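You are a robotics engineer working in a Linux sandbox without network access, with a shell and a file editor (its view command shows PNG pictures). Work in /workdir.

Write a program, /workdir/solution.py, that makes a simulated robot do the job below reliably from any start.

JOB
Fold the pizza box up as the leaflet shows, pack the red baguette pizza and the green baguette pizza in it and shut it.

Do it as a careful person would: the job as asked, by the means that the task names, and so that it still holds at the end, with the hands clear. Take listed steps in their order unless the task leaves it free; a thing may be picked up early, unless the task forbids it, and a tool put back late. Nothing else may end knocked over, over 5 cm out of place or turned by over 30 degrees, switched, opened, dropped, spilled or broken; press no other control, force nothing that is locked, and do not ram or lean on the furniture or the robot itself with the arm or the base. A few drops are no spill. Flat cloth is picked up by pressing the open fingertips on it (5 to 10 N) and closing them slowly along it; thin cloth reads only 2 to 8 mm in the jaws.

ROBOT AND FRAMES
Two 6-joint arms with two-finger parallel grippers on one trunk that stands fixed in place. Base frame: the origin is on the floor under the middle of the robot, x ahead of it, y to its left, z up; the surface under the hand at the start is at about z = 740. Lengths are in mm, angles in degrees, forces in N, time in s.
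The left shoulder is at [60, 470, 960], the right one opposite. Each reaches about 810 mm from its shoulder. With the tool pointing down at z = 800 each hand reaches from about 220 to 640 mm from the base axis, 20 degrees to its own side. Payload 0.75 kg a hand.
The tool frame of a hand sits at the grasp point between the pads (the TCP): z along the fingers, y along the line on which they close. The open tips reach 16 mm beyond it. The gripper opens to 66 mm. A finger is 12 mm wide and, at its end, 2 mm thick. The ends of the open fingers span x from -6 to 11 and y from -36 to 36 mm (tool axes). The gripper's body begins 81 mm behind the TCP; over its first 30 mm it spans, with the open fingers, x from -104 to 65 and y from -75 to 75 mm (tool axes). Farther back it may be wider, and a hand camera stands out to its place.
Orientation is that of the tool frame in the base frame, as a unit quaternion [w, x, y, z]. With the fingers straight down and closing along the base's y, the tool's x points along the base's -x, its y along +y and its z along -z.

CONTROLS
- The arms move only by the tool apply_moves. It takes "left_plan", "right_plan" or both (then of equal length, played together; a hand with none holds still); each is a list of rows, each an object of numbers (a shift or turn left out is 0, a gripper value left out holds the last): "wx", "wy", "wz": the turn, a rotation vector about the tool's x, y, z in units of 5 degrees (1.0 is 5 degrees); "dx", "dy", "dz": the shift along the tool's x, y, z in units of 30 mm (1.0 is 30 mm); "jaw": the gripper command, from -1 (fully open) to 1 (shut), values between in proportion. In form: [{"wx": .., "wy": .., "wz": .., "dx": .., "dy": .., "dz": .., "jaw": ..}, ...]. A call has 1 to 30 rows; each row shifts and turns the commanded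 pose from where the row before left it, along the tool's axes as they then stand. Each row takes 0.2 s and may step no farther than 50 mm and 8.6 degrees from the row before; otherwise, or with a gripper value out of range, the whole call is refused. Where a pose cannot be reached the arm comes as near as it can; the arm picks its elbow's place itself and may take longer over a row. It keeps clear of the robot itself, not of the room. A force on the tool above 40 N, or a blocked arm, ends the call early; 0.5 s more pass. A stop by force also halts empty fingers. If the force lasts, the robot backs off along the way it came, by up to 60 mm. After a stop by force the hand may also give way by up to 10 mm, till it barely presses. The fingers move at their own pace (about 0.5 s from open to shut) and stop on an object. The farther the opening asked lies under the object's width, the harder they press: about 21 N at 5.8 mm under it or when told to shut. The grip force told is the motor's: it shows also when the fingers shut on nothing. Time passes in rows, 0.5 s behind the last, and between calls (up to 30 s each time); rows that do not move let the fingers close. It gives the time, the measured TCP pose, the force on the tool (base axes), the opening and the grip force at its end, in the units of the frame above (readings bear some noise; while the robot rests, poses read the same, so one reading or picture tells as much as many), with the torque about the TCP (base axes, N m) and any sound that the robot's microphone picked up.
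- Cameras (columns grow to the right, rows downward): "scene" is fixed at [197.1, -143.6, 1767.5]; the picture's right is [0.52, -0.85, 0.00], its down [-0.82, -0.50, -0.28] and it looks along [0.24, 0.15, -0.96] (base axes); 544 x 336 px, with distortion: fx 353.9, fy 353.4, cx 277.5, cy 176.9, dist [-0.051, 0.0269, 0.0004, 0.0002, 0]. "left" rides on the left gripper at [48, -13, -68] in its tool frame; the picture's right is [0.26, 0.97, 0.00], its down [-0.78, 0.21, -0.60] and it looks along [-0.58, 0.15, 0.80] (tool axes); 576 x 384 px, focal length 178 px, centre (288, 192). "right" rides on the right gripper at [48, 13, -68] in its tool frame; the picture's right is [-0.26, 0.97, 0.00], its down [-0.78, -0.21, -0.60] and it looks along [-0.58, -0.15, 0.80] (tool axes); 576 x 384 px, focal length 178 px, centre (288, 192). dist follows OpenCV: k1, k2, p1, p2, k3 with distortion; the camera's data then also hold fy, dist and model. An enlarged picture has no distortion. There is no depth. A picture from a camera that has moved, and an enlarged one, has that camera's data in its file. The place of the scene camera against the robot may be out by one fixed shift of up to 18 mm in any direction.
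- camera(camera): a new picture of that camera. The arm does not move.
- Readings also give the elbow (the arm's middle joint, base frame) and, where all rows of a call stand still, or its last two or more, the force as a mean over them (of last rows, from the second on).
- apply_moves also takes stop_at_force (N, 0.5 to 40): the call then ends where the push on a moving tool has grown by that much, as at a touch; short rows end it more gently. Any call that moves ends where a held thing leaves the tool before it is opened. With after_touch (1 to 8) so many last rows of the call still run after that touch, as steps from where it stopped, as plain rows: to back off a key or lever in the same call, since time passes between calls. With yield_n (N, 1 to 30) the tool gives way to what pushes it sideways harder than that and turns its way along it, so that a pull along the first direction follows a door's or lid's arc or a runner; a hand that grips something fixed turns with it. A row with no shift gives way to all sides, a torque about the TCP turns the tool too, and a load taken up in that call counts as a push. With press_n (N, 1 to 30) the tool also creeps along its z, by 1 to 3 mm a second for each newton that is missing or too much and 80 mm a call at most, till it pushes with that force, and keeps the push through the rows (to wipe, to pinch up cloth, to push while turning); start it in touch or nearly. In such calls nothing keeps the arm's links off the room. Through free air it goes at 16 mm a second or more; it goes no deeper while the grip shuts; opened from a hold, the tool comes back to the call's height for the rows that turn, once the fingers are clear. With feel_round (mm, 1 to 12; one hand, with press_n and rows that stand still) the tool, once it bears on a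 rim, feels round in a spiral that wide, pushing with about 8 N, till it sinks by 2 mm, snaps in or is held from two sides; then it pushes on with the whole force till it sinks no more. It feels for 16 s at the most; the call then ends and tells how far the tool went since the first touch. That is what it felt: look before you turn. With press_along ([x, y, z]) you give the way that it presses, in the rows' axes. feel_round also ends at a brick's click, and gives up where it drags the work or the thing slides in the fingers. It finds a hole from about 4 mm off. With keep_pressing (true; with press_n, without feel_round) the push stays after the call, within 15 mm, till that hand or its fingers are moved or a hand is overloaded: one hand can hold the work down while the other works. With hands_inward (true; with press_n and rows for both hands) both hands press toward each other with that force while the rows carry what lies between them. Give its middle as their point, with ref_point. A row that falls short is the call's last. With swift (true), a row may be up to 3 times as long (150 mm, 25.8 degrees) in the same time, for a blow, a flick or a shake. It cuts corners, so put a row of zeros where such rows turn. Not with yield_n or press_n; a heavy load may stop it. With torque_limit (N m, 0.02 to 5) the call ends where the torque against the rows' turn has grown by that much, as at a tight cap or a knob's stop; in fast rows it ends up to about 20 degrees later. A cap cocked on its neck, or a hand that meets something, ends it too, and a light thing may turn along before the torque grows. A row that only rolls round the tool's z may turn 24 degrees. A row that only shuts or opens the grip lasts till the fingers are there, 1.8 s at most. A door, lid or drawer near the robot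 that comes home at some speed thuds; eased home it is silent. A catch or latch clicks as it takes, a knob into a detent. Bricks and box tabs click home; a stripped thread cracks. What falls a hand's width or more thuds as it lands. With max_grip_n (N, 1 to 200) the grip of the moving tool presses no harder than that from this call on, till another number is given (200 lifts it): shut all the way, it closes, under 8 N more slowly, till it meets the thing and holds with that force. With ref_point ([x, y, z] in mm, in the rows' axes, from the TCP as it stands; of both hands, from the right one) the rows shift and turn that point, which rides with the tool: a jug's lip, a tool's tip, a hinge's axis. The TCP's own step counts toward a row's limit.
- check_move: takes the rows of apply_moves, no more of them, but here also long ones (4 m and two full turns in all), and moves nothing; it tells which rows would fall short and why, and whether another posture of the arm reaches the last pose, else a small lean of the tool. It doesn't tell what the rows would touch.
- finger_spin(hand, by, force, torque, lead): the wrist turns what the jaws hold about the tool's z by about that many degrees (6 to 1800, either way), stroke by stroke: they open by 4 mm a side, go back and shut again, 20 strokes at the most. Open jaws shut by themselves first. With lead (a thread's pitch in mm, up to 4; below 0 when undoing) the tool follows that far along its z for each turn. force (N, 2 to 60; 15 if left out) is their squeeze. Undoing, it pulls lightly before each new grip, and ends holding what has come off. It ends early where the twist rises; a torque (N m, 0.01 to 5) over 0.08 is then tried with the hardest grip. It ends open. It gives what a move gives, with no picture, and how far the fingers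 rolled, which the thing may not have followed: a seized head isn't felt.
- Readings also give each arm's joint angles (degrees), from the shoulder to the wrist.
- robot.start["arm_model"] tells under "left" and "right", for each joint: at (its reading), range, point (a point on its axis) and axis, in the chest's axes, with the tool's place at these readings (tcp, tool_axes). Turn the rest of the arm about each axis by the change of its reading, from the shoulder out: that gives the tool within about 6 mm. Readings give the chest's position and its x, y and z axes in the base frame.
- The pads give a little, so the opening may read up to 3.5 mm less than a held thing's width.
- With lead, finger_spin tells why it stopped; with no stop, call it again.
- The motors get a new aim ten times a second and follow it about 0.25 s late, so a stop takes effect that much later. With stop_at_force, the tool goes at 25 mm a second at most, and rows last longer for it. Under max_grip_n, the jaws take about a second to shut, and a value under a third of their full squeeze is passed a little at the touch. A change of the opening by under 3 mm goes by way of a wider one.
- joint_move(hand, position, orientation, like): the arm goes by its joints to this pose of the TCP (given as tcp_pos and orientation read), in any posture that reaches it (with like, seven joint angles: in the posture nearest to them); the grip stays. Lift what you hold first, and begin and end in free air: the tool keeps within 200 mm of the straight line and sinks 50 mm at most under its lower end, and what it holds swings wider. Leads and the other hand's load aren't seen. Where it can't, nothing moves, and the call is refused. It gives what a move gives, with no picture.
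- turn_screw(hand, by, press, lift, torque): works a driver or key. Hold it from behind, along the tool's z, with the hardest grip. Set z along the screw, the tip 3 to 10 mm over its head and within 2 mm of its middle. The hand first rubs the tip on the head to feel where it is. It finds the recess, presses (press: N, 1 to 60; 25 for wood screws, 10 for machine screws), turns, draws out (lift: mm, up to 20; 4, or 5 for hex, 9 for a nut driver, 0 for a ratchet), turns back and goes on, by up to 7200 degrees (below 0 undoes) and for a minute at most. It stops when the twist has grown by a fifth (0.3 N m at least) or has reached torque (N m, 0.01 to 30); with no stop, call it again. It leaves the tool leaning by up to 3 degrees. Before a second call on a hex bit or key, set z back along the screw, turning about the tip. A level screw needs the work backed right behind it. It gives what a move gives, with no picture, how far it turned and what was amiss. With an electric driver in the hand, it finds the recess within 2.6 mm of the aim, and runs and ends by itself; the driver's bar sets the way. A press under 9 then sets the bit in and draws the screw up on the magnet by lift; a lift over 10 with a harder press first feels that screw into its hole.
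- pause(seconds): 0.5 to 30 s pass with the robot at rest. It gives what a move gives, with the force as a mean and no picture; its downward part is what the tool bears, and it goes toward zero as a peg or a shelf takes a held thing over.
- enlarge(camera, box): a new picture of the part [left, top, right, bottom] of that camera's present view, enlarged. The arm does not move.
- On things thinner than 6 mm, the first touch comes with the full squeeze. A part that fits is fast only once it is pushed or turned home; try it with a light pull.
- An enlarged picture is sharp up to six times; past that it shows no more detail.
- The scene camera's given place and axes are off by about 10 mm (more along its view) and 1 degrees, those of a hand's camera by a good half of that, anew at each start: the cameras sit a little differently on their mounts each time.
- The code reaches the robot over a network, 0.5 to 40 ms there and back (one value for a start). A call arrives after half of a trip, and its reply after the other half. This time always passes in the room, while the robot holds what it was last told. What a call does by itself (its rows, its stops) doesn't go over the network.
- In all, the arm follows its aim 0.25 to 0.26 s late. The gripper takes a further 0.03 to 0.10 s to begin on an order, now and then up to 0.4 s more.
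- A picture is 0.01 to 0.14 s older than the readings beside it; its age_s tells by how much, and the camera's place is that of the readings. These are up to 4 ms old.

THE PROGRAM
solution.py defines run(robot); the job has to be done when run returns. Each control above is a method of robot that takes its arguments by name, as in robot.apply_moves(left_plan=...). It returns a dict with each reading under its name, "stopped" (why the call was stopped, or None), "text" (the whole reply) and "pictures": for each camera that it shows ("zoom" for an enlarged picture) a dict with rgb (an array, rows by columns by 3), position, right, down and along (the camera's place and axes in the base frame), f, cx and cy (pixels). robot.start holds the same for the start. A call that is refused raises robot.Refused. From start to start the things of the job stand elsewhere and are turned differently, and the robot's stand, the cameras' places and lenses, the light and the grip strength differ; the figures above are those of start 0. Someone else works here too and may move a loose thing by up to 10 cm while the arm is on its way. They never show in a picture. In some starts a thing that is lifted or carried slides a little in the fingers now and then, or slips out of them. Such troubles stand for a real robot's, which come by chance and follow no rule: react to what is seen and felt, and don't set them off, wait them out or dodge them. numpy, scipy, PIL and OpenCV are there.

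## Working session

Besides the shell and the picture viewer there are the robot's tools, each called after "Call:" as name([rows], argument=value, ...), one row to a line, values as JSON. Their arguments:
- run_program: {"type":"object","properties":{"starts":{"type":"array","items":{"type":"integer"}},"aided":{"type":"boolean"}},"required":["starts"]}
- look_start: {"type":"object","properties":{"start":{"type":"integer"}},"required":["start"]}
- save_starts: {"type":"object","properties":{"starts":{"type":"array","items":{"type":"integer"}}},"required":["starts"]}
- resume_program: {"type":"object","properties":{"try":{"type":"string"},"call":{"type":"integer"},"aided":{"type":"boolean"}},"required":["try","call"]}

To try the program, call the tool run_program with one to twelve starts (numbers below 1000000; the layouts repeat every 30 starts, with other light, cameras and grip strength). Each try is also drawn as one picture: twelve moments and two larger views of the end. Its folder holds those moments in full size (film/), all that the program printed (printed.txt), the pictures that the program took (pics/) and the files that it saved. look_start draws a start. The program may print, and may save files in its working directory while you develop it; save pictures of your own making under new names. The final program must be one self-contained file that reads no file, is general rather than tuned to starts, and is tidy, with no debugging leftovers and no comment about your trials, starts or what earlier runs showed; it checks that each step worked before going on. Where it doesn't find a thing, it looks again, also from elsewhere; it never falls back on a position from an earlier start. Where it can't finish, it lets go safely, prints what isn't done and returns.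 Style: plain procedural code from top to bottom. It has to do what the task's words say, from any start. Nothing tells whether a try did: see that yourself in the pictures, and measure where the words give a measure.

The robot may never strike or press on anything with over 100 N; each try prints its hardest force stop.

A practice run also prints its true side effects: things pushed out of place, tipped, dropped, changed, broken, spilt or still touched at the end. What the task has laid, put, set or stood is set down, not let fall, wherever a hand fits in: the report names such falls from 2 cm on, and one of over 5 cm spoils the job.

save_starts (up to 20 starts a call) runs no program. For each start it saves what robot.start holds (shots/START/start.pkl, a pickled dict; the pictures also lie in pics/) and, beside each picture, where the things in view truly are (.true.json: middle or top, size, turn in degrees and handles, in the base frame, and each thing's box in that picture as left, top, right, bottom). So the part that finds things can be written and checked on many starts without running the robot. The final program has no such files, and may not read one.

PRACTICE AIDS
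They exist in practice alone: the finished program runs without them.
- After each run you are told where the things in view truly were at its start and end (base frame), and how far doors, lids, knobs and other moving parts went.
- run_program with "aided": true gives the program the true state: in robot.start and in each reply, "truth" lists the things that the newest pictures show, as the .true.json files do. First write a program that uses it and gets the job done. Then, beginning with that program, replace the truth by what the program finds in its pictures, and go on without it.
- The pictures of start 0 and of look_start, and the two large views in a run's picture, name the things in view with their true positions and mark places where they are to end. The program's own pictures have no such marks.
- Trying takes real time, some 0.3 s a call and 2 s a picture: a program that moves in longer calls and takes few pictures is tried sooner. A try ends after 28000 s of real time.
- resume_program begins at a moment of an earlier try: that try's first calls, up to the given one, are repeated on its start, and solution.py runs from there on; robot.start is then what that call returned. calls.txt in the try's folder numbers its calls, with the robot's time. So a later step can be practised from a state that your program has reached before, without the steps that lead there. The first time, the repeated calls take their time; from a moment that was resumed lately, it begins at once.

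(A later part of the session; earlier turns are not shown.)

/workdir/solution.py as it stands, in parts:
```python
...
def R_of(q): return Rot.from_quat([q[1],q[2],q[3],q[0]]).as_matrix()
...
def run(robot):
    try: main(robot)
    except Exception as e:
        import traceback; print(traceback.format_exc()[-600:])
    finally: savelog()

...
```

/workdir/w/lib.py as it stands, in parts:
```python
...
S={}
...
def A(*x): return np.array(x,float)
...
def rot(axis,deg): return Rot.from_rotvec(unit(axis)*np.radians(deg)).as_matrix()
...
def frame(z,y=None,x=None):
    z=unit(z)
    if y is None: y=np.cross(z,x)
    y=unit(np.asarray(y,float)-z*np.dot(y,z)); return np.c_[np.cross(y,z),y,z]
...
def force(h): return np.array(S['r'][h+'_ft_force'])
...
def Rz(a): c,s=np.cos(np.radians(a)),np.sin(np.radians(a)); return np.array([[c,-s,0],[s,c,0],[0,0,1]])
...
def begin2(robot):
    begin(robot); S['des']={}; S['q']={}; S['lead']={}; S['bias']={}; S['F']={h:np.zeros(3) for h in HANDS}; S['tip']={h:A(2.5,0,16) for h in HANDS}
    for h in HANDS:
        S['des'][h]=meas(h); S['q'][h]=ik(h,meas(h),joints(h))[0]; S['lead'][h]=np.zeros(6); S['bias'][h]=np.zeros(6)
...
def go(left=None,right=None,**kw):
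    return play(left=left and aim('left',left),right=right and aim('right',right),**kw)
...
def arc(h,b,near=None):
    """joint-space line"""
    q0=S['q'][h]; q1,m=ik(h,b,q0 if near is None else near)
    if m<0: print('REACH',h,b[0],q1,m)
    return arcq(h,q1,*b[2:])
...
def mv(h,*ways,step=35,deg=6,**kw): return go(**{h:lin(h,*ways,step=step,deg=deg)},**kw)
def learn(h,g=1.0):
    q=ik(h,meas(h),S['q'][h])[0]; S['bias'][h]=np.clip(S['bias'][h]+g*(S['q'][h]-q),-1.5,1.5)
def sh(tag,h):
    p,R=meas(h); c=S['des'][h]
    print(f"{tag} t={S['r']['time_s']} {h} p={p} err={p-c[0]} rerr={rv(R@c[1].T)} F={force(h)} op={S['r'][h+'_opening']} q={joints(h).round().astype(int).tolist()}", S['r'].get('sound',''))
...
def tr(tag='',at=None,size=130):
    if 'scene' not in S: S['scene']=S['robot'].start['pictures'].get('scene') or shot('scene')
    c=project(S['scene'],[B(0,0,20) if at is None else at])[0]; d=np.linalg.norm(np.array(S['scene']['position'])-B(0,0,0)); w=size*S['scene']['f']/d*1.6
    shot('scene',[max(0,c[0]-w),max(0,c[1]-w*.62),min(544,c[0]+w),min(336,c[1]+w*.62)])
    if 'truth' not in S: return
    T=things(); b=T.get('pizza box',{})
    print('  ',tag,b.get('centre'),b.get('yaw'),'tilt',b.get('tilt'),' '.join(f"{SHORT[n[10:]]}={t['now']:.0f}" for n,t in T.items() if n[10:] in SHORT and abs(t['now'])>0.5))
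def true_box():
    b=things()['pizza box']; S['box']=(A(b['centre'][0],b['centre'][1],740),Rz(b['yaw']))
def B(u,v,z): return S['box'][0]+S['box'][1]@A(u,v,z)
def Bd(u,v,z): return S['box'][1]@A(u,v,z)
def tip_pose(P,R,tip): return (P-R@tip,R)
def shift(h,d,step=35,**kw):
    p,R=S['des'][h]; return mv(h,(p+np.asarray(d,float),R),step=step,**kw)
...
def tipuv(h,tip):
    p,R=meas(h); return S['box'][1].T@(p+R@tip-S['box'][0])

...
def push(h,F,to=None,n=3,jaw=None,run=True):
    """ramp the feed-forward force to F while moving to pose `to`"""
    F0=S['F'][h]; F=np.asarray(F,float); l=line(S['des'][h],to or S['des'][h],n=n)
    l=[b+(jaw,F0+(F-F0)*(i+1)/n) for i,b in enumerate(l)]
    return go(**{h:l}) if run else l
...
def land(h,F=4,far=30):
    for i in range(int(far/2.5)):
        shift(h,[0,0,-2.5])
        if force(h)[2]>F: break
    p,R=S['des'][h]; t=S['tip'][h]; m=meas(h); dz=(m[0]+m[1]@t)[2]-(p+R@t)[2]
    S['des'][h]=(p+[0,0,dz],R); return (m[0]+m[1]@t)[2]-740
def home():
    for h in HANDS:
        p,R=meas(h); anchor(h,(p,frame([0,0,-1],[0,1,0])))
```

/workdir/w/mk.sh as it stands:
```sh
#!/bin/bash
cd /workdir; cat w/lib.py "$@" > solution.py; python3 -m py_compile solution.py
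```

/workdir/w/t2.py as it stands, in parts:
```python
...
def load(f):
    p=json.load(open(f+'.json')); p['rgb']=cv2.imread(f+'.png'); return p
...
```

Call:
run_program(starts=[19], aided=true)

```text
start 19: the program ran to its end; ended at 74 s after 51 calls; force stops 0; side effects: pizza box is still touched; picture: runs/016_start19/film.png
truly, at the start (base frame, mm): pizza box middle [433.0, 90.0, 741.0], turned 4.0 degrees; red baguette pizza middle [528.0, -293.0, 761.0], turned -67.0 degrees; pizza box inside top [433.0, 91.0, 743.0], turned 4.0 degrees; green baguette pizza middle [504.0, -229.0, 761.0], turned -72.0 degrees; pizza box left side middle [315.0, 81.0, 741.0], turned to 0.0 degrees (shut 90.0, open 0.0); pizza box left front ear middle [324.0, -41.0, 741.0], turned to -0.0 degrees (shut 90.0, open 0.0); pizza box left back ear middle [306.0, 203.0, 741.0], turned to 0.0 degrees (shut 90.0, open 0.0); pizza box front wall middle [442.0, -33.0, 741.0], turned to -0.0 degrees (shut 90.0, open 0.0); pizza box back wall middle [424.0, 213.0, 741.0], turned to -0.0 degrees (shut 90.0, open 0.0); pizza box wall top middle [444.0, -63.0, 741.0], turned to -0.0 degrees (shut 90.0, open 0.0); pizza box inner wall middle [446.0, -92.0, 741.0], turned to -0.0 degrees (shut 90.0, open 0.0); pizza box right side middle [551.0, 98.0, 741.0], turned to 0.0 degrees (shut 90.0, open 0.0); pizza box right front ear middle [560.0, -24.0, 741.0], turned to -0.0 degrees (shut 90.0, open 0.0); pizza box right back ear middle [542.0, 220.0, 741.0], turned to 0.0 degrees (shut 90.0, open 0.0); pizza box left lid wing middle [307.0, 326.0, 741.0], turned to 0.0 degrees (shut 90.0, open 0.0); pizza box lid middle [415.0, 330.0, 741.0], turned to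 0.0 degrees (shut 90.0, open 0.0)
truly, at the end (base frame, mm): pizza box middle [434.0, 89.0, 741.0], turned 4.0 degrees; red baguette pizza middle [528.0, -293.0, 761.0], turned -67.0 degrees; pizza box inside top [434.0, 91.0, 743.0], turned 4.0 degrees; green baguette pizza middle [504.0, -229.0, 761.0], turned -72.0 degrees; pizza box front wall middle [442.0, -34.0, 741.0], turned to 0.0 degrees (shut 90.0, open 0.0); pizza box left side middle [316.0, 81.0, 741.0], turned to 0.0 degrees (shut 90.0, open 0.0); pizza box wall top middle [444.0, -63.0, 742.0], turned to -0.0 degrees (shut 90.0, open 0.0); pizza box left back ear middle [307.0, 203.0, 742.0], turned to 0.0 degrees (shut 90.0, open 0.0); pizza box inner wall middle [446.0, -93.0, 742.0], turned to -0.0 degrees (shut 90.0, open 0.0); pizza box right front ear middle [560.0, -25.0, 742.0], turned to 0.0 degrees (shut 90.0, open 0.0); pizza box right side middle [552.0, 98.0, 742.0], turned to 0.0 degrees (shut 90.0, open 0.0); pizza box left front ear middle [325.0, -41.0, 742.0], turned to 0.0 degrees (shut 90.0, open 0.0); pizza box back wall middle [425.0, 212.0, 741.0], turned to 0.0 degrees (shut 90.0, open 0.0); pizza box left lid wing middle [309.0, 326.0, 742.0], turned to -0.0 degrees (shut 90.0, open 0.0); pizza box right back ear middle [543.0, 220.0, 742.0], turned to 0.0 degrees (shut 90.0, open 0.0); pizza box lid middle [417.0, 330.0, 742.0], turned to -0.0 degrees (shut 90.0, open 0.0)
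truly, parts that move: pizza box left side turns from 90 (shut) to 0 (open) degrees: 0 at the start, 0 to 2 on the way, 0 at the end; pizza box left front ear turns from 90 (shut) to 0 (open) degrees: -0 at the start, -0 to -0 on the way, 0 at the end; pizza box left back ear turns from 90 (shut) to 0 (open) degrees: 0 at the start, 0 to 0 on the way, 0 at the end; pizza box front wall turns from 90 (shut) to 0 (open) degrees: -0 at the start, -0 to -0 on the way, 0 at the end; pizza box back wall turns from 90 (shut) to 0 (open) degrees: -0 at the start, -0 to -0 on the way, 0 at the end; pizza box wall top turns from 90 (shut) to 0 (open) degrees: -0 at the start, -0 to -0 on the way, -0 at the end; pizza box inner wall turns from 90 (shut) to 0 (open) degrees: -0 at the start, -0 to -0 on the way, -0 at the end; pizza box right side turns from 90 (shut) to 0 (open) degrees: 0 at the start, 0 to 0 on the way, 0 at the end
hold t=12.4 right p=[451.8  11.5 761.2] err=[ 0.8  0.6 -0.1] rerr=[ 0.1 -0.3  0.2] F=[ 4.1  4.2 20.8] op=0.0 q=[40, 62, 54, 45, 56, -81] 
    [433.0, 90.0, 741.0] 4.0 tilt 0 
5 touch 0.008992198133910279 [-157.2   40.6   -0.1] [-1.8  2.7 13. ]
  in [-143.2   40.8   -0.1] [-8.6  5.   6.6]
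  in [-143.1   40.7   -0. ] [-9.5  4.1  4.5]
  up [-143.    40.6    2. ] [-7.1  0.6 -2.8]    [434.0, 90.0, 741.0] 4.0 tilt 0 L=2
  up [-134.1   39.9   14.4] [-0.1 -0.4 -1.4]    [434.0, 90.0, 741.0] 4.0 tilt 0 
  up [-123.7   39.9   28.3] [ 0.6  0.3 -0.5]    [434.0, 90.0, 741.0] 4.0 tilt 0 
  up [-118.8   40.2   37.5] [ 0.6 -0.6 -1.1]    [434.0, 90.0, 741.0] 4.0 tilt 0 
  fold [-116.3   38.1   35.5] [-1.8  1.4  0.9]    [434.0, 90.0, 741.0] 4.0 tilt 0 
   free [434.0, 90.0, 741.0] 4.0 tilt 0 
  fold [-90.   38.3  35.7] [-2.   1.9 -0.2]    [434.0, 90.0, 741.0] 4.0 tilt 0 
   free [434.0, 90.0, 741.0] 4.0 tilt 0 
  fold [-76.5  38.9  38.6] [-1.3  1.9  0.8]    [434.0, 90.0, 741.0] 4.0 tilt 0 
   free [434.0, 90.0, 741.0] 4.0 tilt 0 
  fold [-64.3  37.6  30.9] [-2.2  1.5  0.8]    [434.0, 90.0, 741.0] 4.0 tilt 0 
   free [434.0, 90.0, 741.0] 4.0 tilt 0 
  fold [-54.5  39.3  20.8] [-2.   2.   0.7]    [434.0, 90.0, 741.0] 4.0 tilt 0 
   free [434.0, 90.0, 741.0] 4.0 tilt 0 
   later [434.0, 89.0, 741.0] 4.0 tilt 0
```

```bash
cd /workdir; cat > w/e6.py <<'EOF'
def main(robot):
    begin2(robot); S['truth']=robot.start['truth']; true_box(); home()
    Rh=frame(Bd(-0.2,0.9,-1),y=Bd(1,0,0))
    if Rh[2,0]>0: Rh=Rh@Rz(180)
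    hold=lambda z: tip_pose(B(30,-30,z),Rh,A(6,0,16))
    go(right=arc('right',hold(80)+(0,)))
    mv('right',hold(14)); learn('right'); land('right'); push('right',[0,0,-28],n=4); sh('hold','right')
    for tilt,Fn in ((5,14),(0,14),(10,14),(-5,14),(5,9),(20,14),(2,14)):
        tr(); true_box()
        Rl=frame(Bd(np.tan(np.radians(tilt)),-0.3,-1),x=Bd(0,-1,0))
        Rl=frame(Bd(0,-0.3,-1),x=Bd(0,-1,0)); Rl=rot(Bd(0,-1,0),tilt)@Rl
        sg=-np.sign(Rl[:,1]@Bd(1,0,0)); tip=A(2.5,sg*33,16); S['tip']['left']=tip
        L=lambda u,z: tip_pose(B(u,0,z),Rl,tip)
        go(left=arc('left',L(-156,40)))
        mv('left',L(-156,10)); learn('left'); z0=land('left')
        push('left',[0,0,-4],n=1)
        go(left=push('left',Bd(6,0,-3),L(-144,z0),n=4,run=False))
        go(left=push('left',Bd(Fn,0,-2),n=3,run=False),right=push('right',Bd(-Fn*0.6,0,-28),n=3,run=False))
        u0=tipuv('left',tip)[0]; print(tilt,Fn,'in',tipuv('left',tip),force('left'))
        a=14; c,s=np.cos(np.radians(a)),np.sin(np.radians(a))
        push('left',Bd(Fn,0,2),L(u0+53*(1-c),z0+53*s),n=4); print('  up',tipuv('left',tip),force('left'),end=''); tr('',B(-100,0,0),100)
        if tilt==2: break
        go(left=push('left',Bd(0,0,0),n=3,run=False),right=push('right',Bd(0,0,-28),n=3,run=False)); shift('left',Bd(-25,0,0)); shift('left',Bd(0,0,20))
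    for a in (30,42):
        c,s=np.cos(np.radians(a)),np.sin(np.radians(a))
        go(left=push('left',Bd(5,0,2),L(u0+53*(1-c),z0+53*s),n=4,run=False),right=push('right',Bd(0,0,-28),n=4,run=False)); print('  up',tipuv('left',tip),force('left'),end=''); tr('',B(-100,0,0),100)
    push('left',[0,0,0],n=2)
    for a in (60,90,110,130,150):
        c,s=np.cos(np.radians(a)),np.sin(np.radians(a))
        if a<=90: mv('left',L(u0+53*(1-c),z0+35),step=8)
        else: mv('left',L(u0+53,z0+35),L(u0+53-40*c,z0+40*s),step=8)
        print('  fold',tipuv('left',tip),force('left'),end=''); tr('',B(-100,0,0),100)
        mv('left',L(u0+53,z0+35),L(u0-5,z0+30),step=10) if a>90 else mv('left',L(u0-5,z0+8),step=8)
        tr('free',B(-100,0,0),100)
    robot.pause(seconds=20); tr('later')
EOF
sed -i "s/print('  ',tag,b.get('centre'),b.get('yaw'),'tilt',b.get('tilt'),/print(' ',tag,[int(x) for x in b.get('centre',[])],b.get('yaw'),'t',b.get('tilt'),/" w/lib.py
w/mk.sh w/e6.py
```

```text
(no output)
```

Call:
run_program(starts=[19], aided=true)

```text
start 19: the program ran to its end; ended at 6 s after 3 calls; force stops 0; side effects: none; picture: runs/017_start19/film.png
truly, at the start (base frame, mm): pizza box middle [433.0, 90.0, 741.0], turned 4.0 degrees; red baguette pizza middle [528.0, -293.0, 761.0], turned -67.0 degrees; pizza box inside top [433.0, 91.0, 743.0], turned 4.0 degrees; green baguette pizza middle [504.0, -229.0, 761.0], turned -72.0 degrees; pizza box left side middle [315.0, 81.0, 741.0], turned to 0.0 degrees (shut 90.0, open 0.0); pizza box left front ear middle [324.0, -41.0, 741.0], turned to -0.0 degrees (shut 90.0, open 0.0); pizza box left back ear middle [306.0, 203.0, 741.0], turned to 0.0 degrees (shut 90.0, open 0.0); pizza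 box front wall middle [442.0, -33.0, 741.0], turned to -0.0 degrees (shut 90.0, open 0.0); pizza box back wall middle [424.0, 213.0, 741.0], turned to -0.0 degrees (shut 90.0, open 0.0); pizza box wall top middle [444.0, -63.0, 741.0], turned to -0.0 degrees (shut 90.0, open 0.0); pizza box inner wall middle [446.0, -92.0, 741.0], turned to -0.0 degrees (shut 90.0, open 0.0); pizza box right side middle [551.0, 98.0, 741.0], turned to 0.0 degrees (shut 90.0, open 0.0); pizza box right front ear middle [560.0, -24.0, 741.0], turned to -0.0 degrees (shut 90.0, open 0.0); pizza box right back ear middle [542.0, 220.0, 741.0], turned to 0.0 degrees (shut 90.0, open 0.0); pizza box left lid wing middle [307.0, 326.0, 741.0], turned to 0.0 degrees (shut 90.0, open 0.0); pizza box lid middle [415.0, 330.0, 741.0], turned to 0.0 degrees (shut 90.0, open 0.0)
truly, at the end (base frame, mm): pizza box middle [433.0, 90.0, 741.0], turned 4.0 degrees; red baguette pizza middle [528.0, -293.0, 761.0], turned -67.0 degrees; pizza box inside top [433.0, 91.0, 743.0], turned 4.0 degrees; green baguette pizza middle [504.0, -229.0, 761.0], turned -72.0 degrees; pizza box right side middle [551.0, 98.0, 741.0], turned to 0.0 degrees (shut 90.0, open 0.0); pizza box front wall middle [442.0, -33.0, 741.0], turned to -0.0 degrees (shut 90.0, open 0.0); pizza box wall top middle [444.0, -63.0, 741.0], turned to -0.0 degrees (shut 90.0, open 0.0); pizza box right front ear middle [560.0, -24.0, 741.0], turned to -0.0 degrees (shut 90.0, open 0.0); pizza box left side middle [315.0, 81.0, 741.0], turned to 0.0 degrees (shut 90.0, open 0.0); pizza box inner wall middle [446.0, -92.0, 741.0], turned to -0.0 degrees (shut 90.0, open 0.0); pizza box back wall middle [424.0, 213.0, 741.0], turned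 to -0.0 degrees (shut 90.0, open 0.0); pizza box left front ear middle [324.0, -41.0, 741.0], turned to -0.0 degrees (shut 90.0, open 0.0); pizza box right back ear middle [542.0, 220.0, 741.0], turned to 0.0 degrees (shut 90.0, open 0.0); pizza box left back ear middle [306.0, 203.0, 741.0], turned to 0.0 degrees (shut 90.0, open 0.0); pizza box lid middle [415.0, 330.0, 741.0], turned to 0.0 degrees (shut 90.0, open 0.0); pizza box right lid wing middle [522.0, 342.0, 741.0], turned to 0.0 degrees (shut 90.0, open 0.0)
truly, parts that move: pizza box left side turns from 90 (shut) to 0 (open) degrees: 0 at the start, 0 to 0 on the way, 0 at the end; pizza box left front ear turns from 90 (shut) to 0 (open) degrees: -0 at the start, -0 to -0 on the way, -0 at the end; pizza box left back ear turns from 90 (shut) to 0 (open) degrees: 0 at the start, 0 to 0 on the way, 0 at the end; pizza box front wall turns from 90 (shut) to 0 (open) degrees: -0 at the start, -0 to -0 on the way, -0 at the end; pizza box back wall turns from 90 (shut) to 0 (open) degrees: -0 at the start, -0 to -0 on the way, -0 at the end; pizza box wall top turns from 90 (shut) to 0 (open) degrees: -0 at the start, -0 to -0 on the way, -0 at the end; pizza box inner wall turns from 90 (shut) to 0 (open) degrees: -0 at the start, -0 to -0 on the way, -0 at the end; pizza box right side turns from 90 (shut) to 0 (open) degrees: 0 at the start, 0 to 0 on the way, 0 at the end
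o(**{h:lin(h,*ways,step=step,deg=deg)},**kw)
                                               ~~^^^^^^^^^^^^^^^^^^^^^^^^^^^^^^^^^^^^^^^^^^^
  File "solution.py", line 122, in go
    return play(left=left and aim('left',left),right=right and aim('right',right),**kw)
                                                               ~~~^^^^^^^^^^^^^^^
  File "solution.py", line 115, in aim
    if m<0: raise Exception(f'REACH {h} {b[0]} {q} {m}')
            ^^^^^^^^^^^^^^^^^^^^^^^^^^^^^^^^^^^^^^^^^^^^
Exception: REACH right [467.8  56.2 769.8] [ 41.6  74.   29.2  43.4  63.4 -71.2] -3.9681646824252823
```

```bash
cd /workdir; cat > w/dry.py <<'EOF'
# kinematic dry run of solution.py: python3 w/dry.py START
import sys,pickle,json,numpy as np,importlib.util,io,contextlib,os
from scipy.spatial.transform import Rotation as Rot
sp=importlib.util.spec_from_file_location('sol','/workdir/solution.py'); sol=importlib.util.module_from_spec(sp); sp.loader.exec_module(sol)
class Mock:
    class Refused(Exception): pass
    def __init__(s,n):
        s.start=pickle.load(open(f'/workdir/shots/{n}/start.pkl','rb')); T={}
        for c in ['scene','left','right']:
            for t in json.load(open(f'/workdir/shots/{n}/pics/000_{c}.true.json'))['things']: T[t['name']]=t
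        s.truth=list(T.values()); s.start['truth']=s.truth; s.r=dict(s.start); s.cmd={h:(np.array(s.r[h+'_tcp_pos']),sol.R_of(s.r[h+'_orientation'])) for h in sol.HANDS}; s.calls=0
    def out(s,**kw):
        r=dict(s.r); r.update(stopped=None,text='',pictures={}); r.update(kw); s.calls+=1
        for h in sol.HANDS:
            p,R=s.cmd[h]
            if 'des' in sol.S and h in sol.S['des']: p,R=sol.S['des'][h]
            x,y,z,w=Rot.from_matrix(R).as_quat(); tip=sol.S.get('tip',{}).get(h,np.array([2.5,0,16]))
            pen=max(0,740-(p+R@tip)[2]); r[h+'_tcp_pos']=list(p+[0,0,pen]); r[h+'_orientation']=[w,x,y,z]; r[h+'_ft_force']=[0,0,pen*2]
        s.r=r; return r
    def apply_moves(s,left_plan=None,right_plan=None,**kw):
        for h,pl in (('left',left_plan),('right',right_plan)):
            for row in pl or []:
                d=np.array([row.get(k,0) for k in('dx','dy','dz')])*30; w=np.array([row.get(k,0) for k in('wx','wy','wz')])*5
                if np.linalg.norm(d)>50 or np.linalg.norm(w)>8.6: raise s.Refused(f'row too long {h} {d} {w}')
                p,R=s.cmd[h]; s.cmd[h]=(p+R@d,R@Rot.from_rotvec(np.radians(w)).as_matrix())
                if 'jaw' in row: s.r[h+'_opening']=(1-row['jaw'])*33
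        s.r['time_s']=round(s.r['time_s']+0.5+0.2*len(left_plan or right_plan),1); return s.out()
    def joint_move(s,hand,position,orientation,like=None): s.cmd[hand]=(np.array(position),sol.R_of(orientation)); sol.S.get('des',{})[hand]=s.cmd[hand]; return s.out()
    def camera(s,camera): return s.out(pictures={camera:s.start['pictures'][camera]},truth=s.truth)
    def enlarge(s,camera,box): return s.out(pictures={'zoom':s.start['pictures'][camera]},truth=s.truth)
    def pause(s,seconds): return s.out()
os.chdir('/tmp')
for n in sys.argv[1:]:
    m=Mock(int(n)); b=io.StringIO()
    with contextlib.redirect_stdout(b): sol.run(m)
    o=b.getvalue(); bad=[l for l in o.split('\n') if 'REACH' in l or 'Error' in l or 'Exception' in l or 'Refused' in l or 'COLL' in l]
    print(n,'calls',m.calls,'t',m.r['time_s'],*(bad[-4:] or ['ok']),sep=' | ')
    if bad and len(sys.argv)==2: print(o[-700:])
EOF
sed -i 's/Rh=frame(Bd(-0.2,0.9,-1),y=Bd(1,0,0))/Rh=frame(Bd(0.2,1.1,-1),y=Bd(1,0,0))/; s/B(30,-30,z)/B(20,-30,z)/' w/e6.py; w/mk.sh w/e6.py; python3 w/dry.py 19
```

```text
19 | calls | 149 | t | 129.1 | ok
```

Call:
run_program(starts=[19], aided=true)

```text
start 19: the program ran to its end; ended at 150 s after 137 calls; force stops 0; side effects: pizza box is still touched; picture: runs/018_start19/film.png
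truly, at the start (base frame, mm): pizza box middle [433.0, 90.0, 741.0], turned 4.0 degrees; red baguette pizza middle [528.0, -293.0, 761.0], turned -67.0 degrees; pizza box inside top [433.0, 91.0, 743.0], turned 4.0 degrees; green baguette pizza middle [504.0, -229.0, 761.0], turned -72.0 degrees; pizza box left side middle [315.0, 81.0, 741.0], turned to 0.0 degrees (shut 90.0, open 0.0); pizza box left front ear middle [324.0, -41.0, 741.0], turned to -0.0 degrees (shut 90.0, open 0.0); pizza box left back ear middle [306.0, 203.0, 741.0], turned to 0.0 degrees (shut 90.0, open 0.0); pizza box front wall middle [442.0, -33.0, 741.0], turned to -0.0 degrees (shut 90.0, open 0.0); pizza box back wall middle [424.0, 213.0, 741.0], turned to -0.0 degrees (shut 90.0, open 0.0); pizza box wall top middle [444.0, -63.0, 741.0], turned to -0.0 degrees (shut 90.0, open 0.0); pizza box inner wall middle [446.0, -92.0, 741.0], turned to -0.0 degrees (shut 90.0, open 0.0); pizza box right side middle [551.0, 98.0, 741.0], turned to 0.0 degrees (shut 90.0, open 0.0); pizza box right front ear middle [560.0, -24.0, 741.0], turned to -0.0 degrees (shut 90.0, open 0.0); pizza box right back ear middle [542.0, 220.0, 741.0], turned to 0.0 degrees (shut 90.0, open 0.0); pizza box left lid wing middle [307.0, 326.0, 741.0], turned to 0.0 degrees (shut 90.0, open 0.0); pizza box lid middle [415.0, 330.0, 741.0], turned to 0.0 degrees (shut 90.0, open 0.0)
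truly, at the end (base frame, mm): pizza box middle [441.0, 90.0, 741.0], turned 3.0 degrees; red baguette pizza middle [528.0, -293.0, 761.0], turned -67.0 degrees; pizza box inside top [441.0, 92.0, 743.0], turned 3.0 degrees; green baguette pizza middle [504.0, -229.0, 761.0], turned -72.0 degrees; pizza box left side middle [323.0, 83.0, 742.0], turned to 1.2 degrees (shut 90.0, open 0.0); pizza box front wall middle [448.0, -33.0, 742.0], turned to 0.0 degrees (shut 90.0, open 0.0); pizza box wall top middle [450.0, -63.0, 742.0], turned to -0.0 degrees (shut 90.0, open 0.0); pizza box right side middle [559.0, 97.0, 742.0], turned to 0.1 degrees (shut 90.0, open 0.0); pizza box left back ear middle [316.0, 205.0, 742.0], turned to 0.0 degrees (shut 90.0, open 0.0); pizza box left front ear middle [330.0, -39.0, 742.0], turned to 0.1 degrees (shut 90.0, open 0.0); pizza box right front ear middle [566.0, -25.0, 742.0], turned to 0.1 degrees (shut 90.0, open 0.0); pizza box inner wall middle [452.0, -92.0, 742.0], turned to -0.0 degrees (shut 90.0, open 0.0); pizza box back wall middle [433.0, 213.0, 741.0], turned to 0.0 degrees (shut 90.0, open 0.0); pizza box right back ear middle [551.0, 219.0, 742.0], turned to 0.1 degrees (shut 90.0, open 0.0); pizza box left lid wing middle [318.0, 328.0, 742.0], turned to 0.0 degrees (shut 90.0, open 0.0); pizza box lid middle [426.0, 331.0, 742.0], turned to -0.0 degrees (shut 90.0, open 0.0)
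truly, parts that move: pizza box left side turns from 90 (shut) to 0 (open) degrees: 0 at the start, 0 to 11.2 on the way, 1.2 at the end; pizza box left front ear turns from 90 (shut) to 0 (open) degrees: -0 at the start, -0 to 0.1 on the way, 0.1 at the end; pizza box left back ear turns from 90 (shut) to 0 (open) degrees: 0 at the start, 0 to 0 on the way, 0 at the end; pizza box front wall turns from 90 (shut) to 0 (open) degrees: -0 at the start, -0 to -0 on the way, 0 at the end; pizza box back wall turns from 90 (shut) to 0 (open) degrees: -0 at the start, -0 to 0.1 on the way, 0 at the end; pizza box wall top turns from 90 (shut) to 0 (open) degrees: -0 at the start, -0 to -0 on the way, -0 at the end; pizza box inner wall turns from 90 (shut) to 0 (open) degrees: -0 at the start, -0 to -0 on the way, -0 at the end; pizza box right side turns from 90 (shut) to 0 (open) degrees: 0 at the start, 0 to 0.1 on the way, 0.1 at the end
hold t=13.9 right p=[454.7  51.8 760.8] err=[ 1.2 -1.8 -0.1] rerr=[-0.5  0.   0. ] F=[ 1.1  0.8 25.9] op=0.0 q=[45, 58, 66, 64, 31, -96] 
   [433, 90, 741] 4.0 t 0 
5 14 in [-143.    -2.5    0.6] [-13.7   0.1   3.6]
  up [-98.8   8.   20.1] [-0.4  0.8 -2.1]   [435, 90, 741] 4.0 t 0 L=1
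   [435, 90, 741] 4.0 t 0 L=1
0 14 in [-106.7    9.6    6.5] [-1.6  1.2  1.8]
  up [-63.9   9.5  26.4] [-1.8  2.3  1.8]   [435, 90, 741] 4.0 t 0 
   [435, 90, 741] 4.0 t 0 
10 14 in [-143.    -1.6    0.4] [-17.6   0.8   4.4]
  up [-141.9   -1.6   10.2] [-13.5  -0.9  -2.7]   [436, 90, 741] 4.0 t 0 L=11
   [436, 90, 741] 4.0 t 0 
-5 14 in [-106.8   10.7   10.8] [-0.7  1.3  1.1]
  up [-65.7  12.   29.3] [-2.7  1.9  1. ]   [436, 90, 741] 4.0 t 0 
   [436, 90, 741] 4.0 t 0 
5 9 in [-143.8   -1.1    0.6] [-9.7  1.8  2.1]
  up [-114.6    3.3   18.9] [ 0.1  0.  -1.3]   [436, 90, 741] 4.0 t 0 
   [436, 90, 741] 4.0 t 0 
20 14 in [-142.7    0.3    2.3] [-13.9   1.    4.9]
  up [-104.5   12.2   22.3] [ 1.2  1.1 -1. ]   [439, 90, 741] 4.0 t 0 
   [439, 90, 741] 4.0 t 0 
2 14 in [-143.8   -1.4    1.4] [-16.5  -0.2   4. ]
  up [-99.1   9.3  20.1] [ 0.4  0.  -1.1]   [441, 90, 741] 3.0 t 0 L=1
  up [-117.7    4.1   29. ] [ 0.3  0.  -2.1]   [441, 90, 741] 3.0 t 0 L=1
  up [-116.     0.9   38.9] [-0.7 -0.3 -1.6]   [441, 90, 741] 3.0 t 0 L=1
  fold [-117.5   -1.3   35.7] [-0.9  2.   1.7]   [441, 90, 741] 3.0 t 0 L=1
  free [441, 90, 741] 3.0 t 0 L=1
  fold [-89.7  -1.5  35.6] [-1.6  0.5  0.4]   [441, 90, 741] 3.0 t 0 L=1
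  free [441, 90, 741] 3.0 t 0 L=1
  fold [-76.1  -0.1  38.7] [-2.2  1.6  0.7]   [441, 90, 741] 3.0 t 0 L=1
  free [441, 90, 741] 3.0 t 0 L=1
  fold [-65.3  -1.4  32.1] [-2.3  2.6  1.4]   [441, 90, 741] 3.0 t 0 L=1
  free [441, 90, 741] 3.0 t 0 L=1
  fold [-55.7  -1.4  21.5] [-1.7  1.2  0.7]   [441, 90, 741] 3.0 t 0 L=1
  free [441, 90, 741] 3.0 t 0 L=1
  later [441, 90, 741] 3.0 t 0 L=1
```

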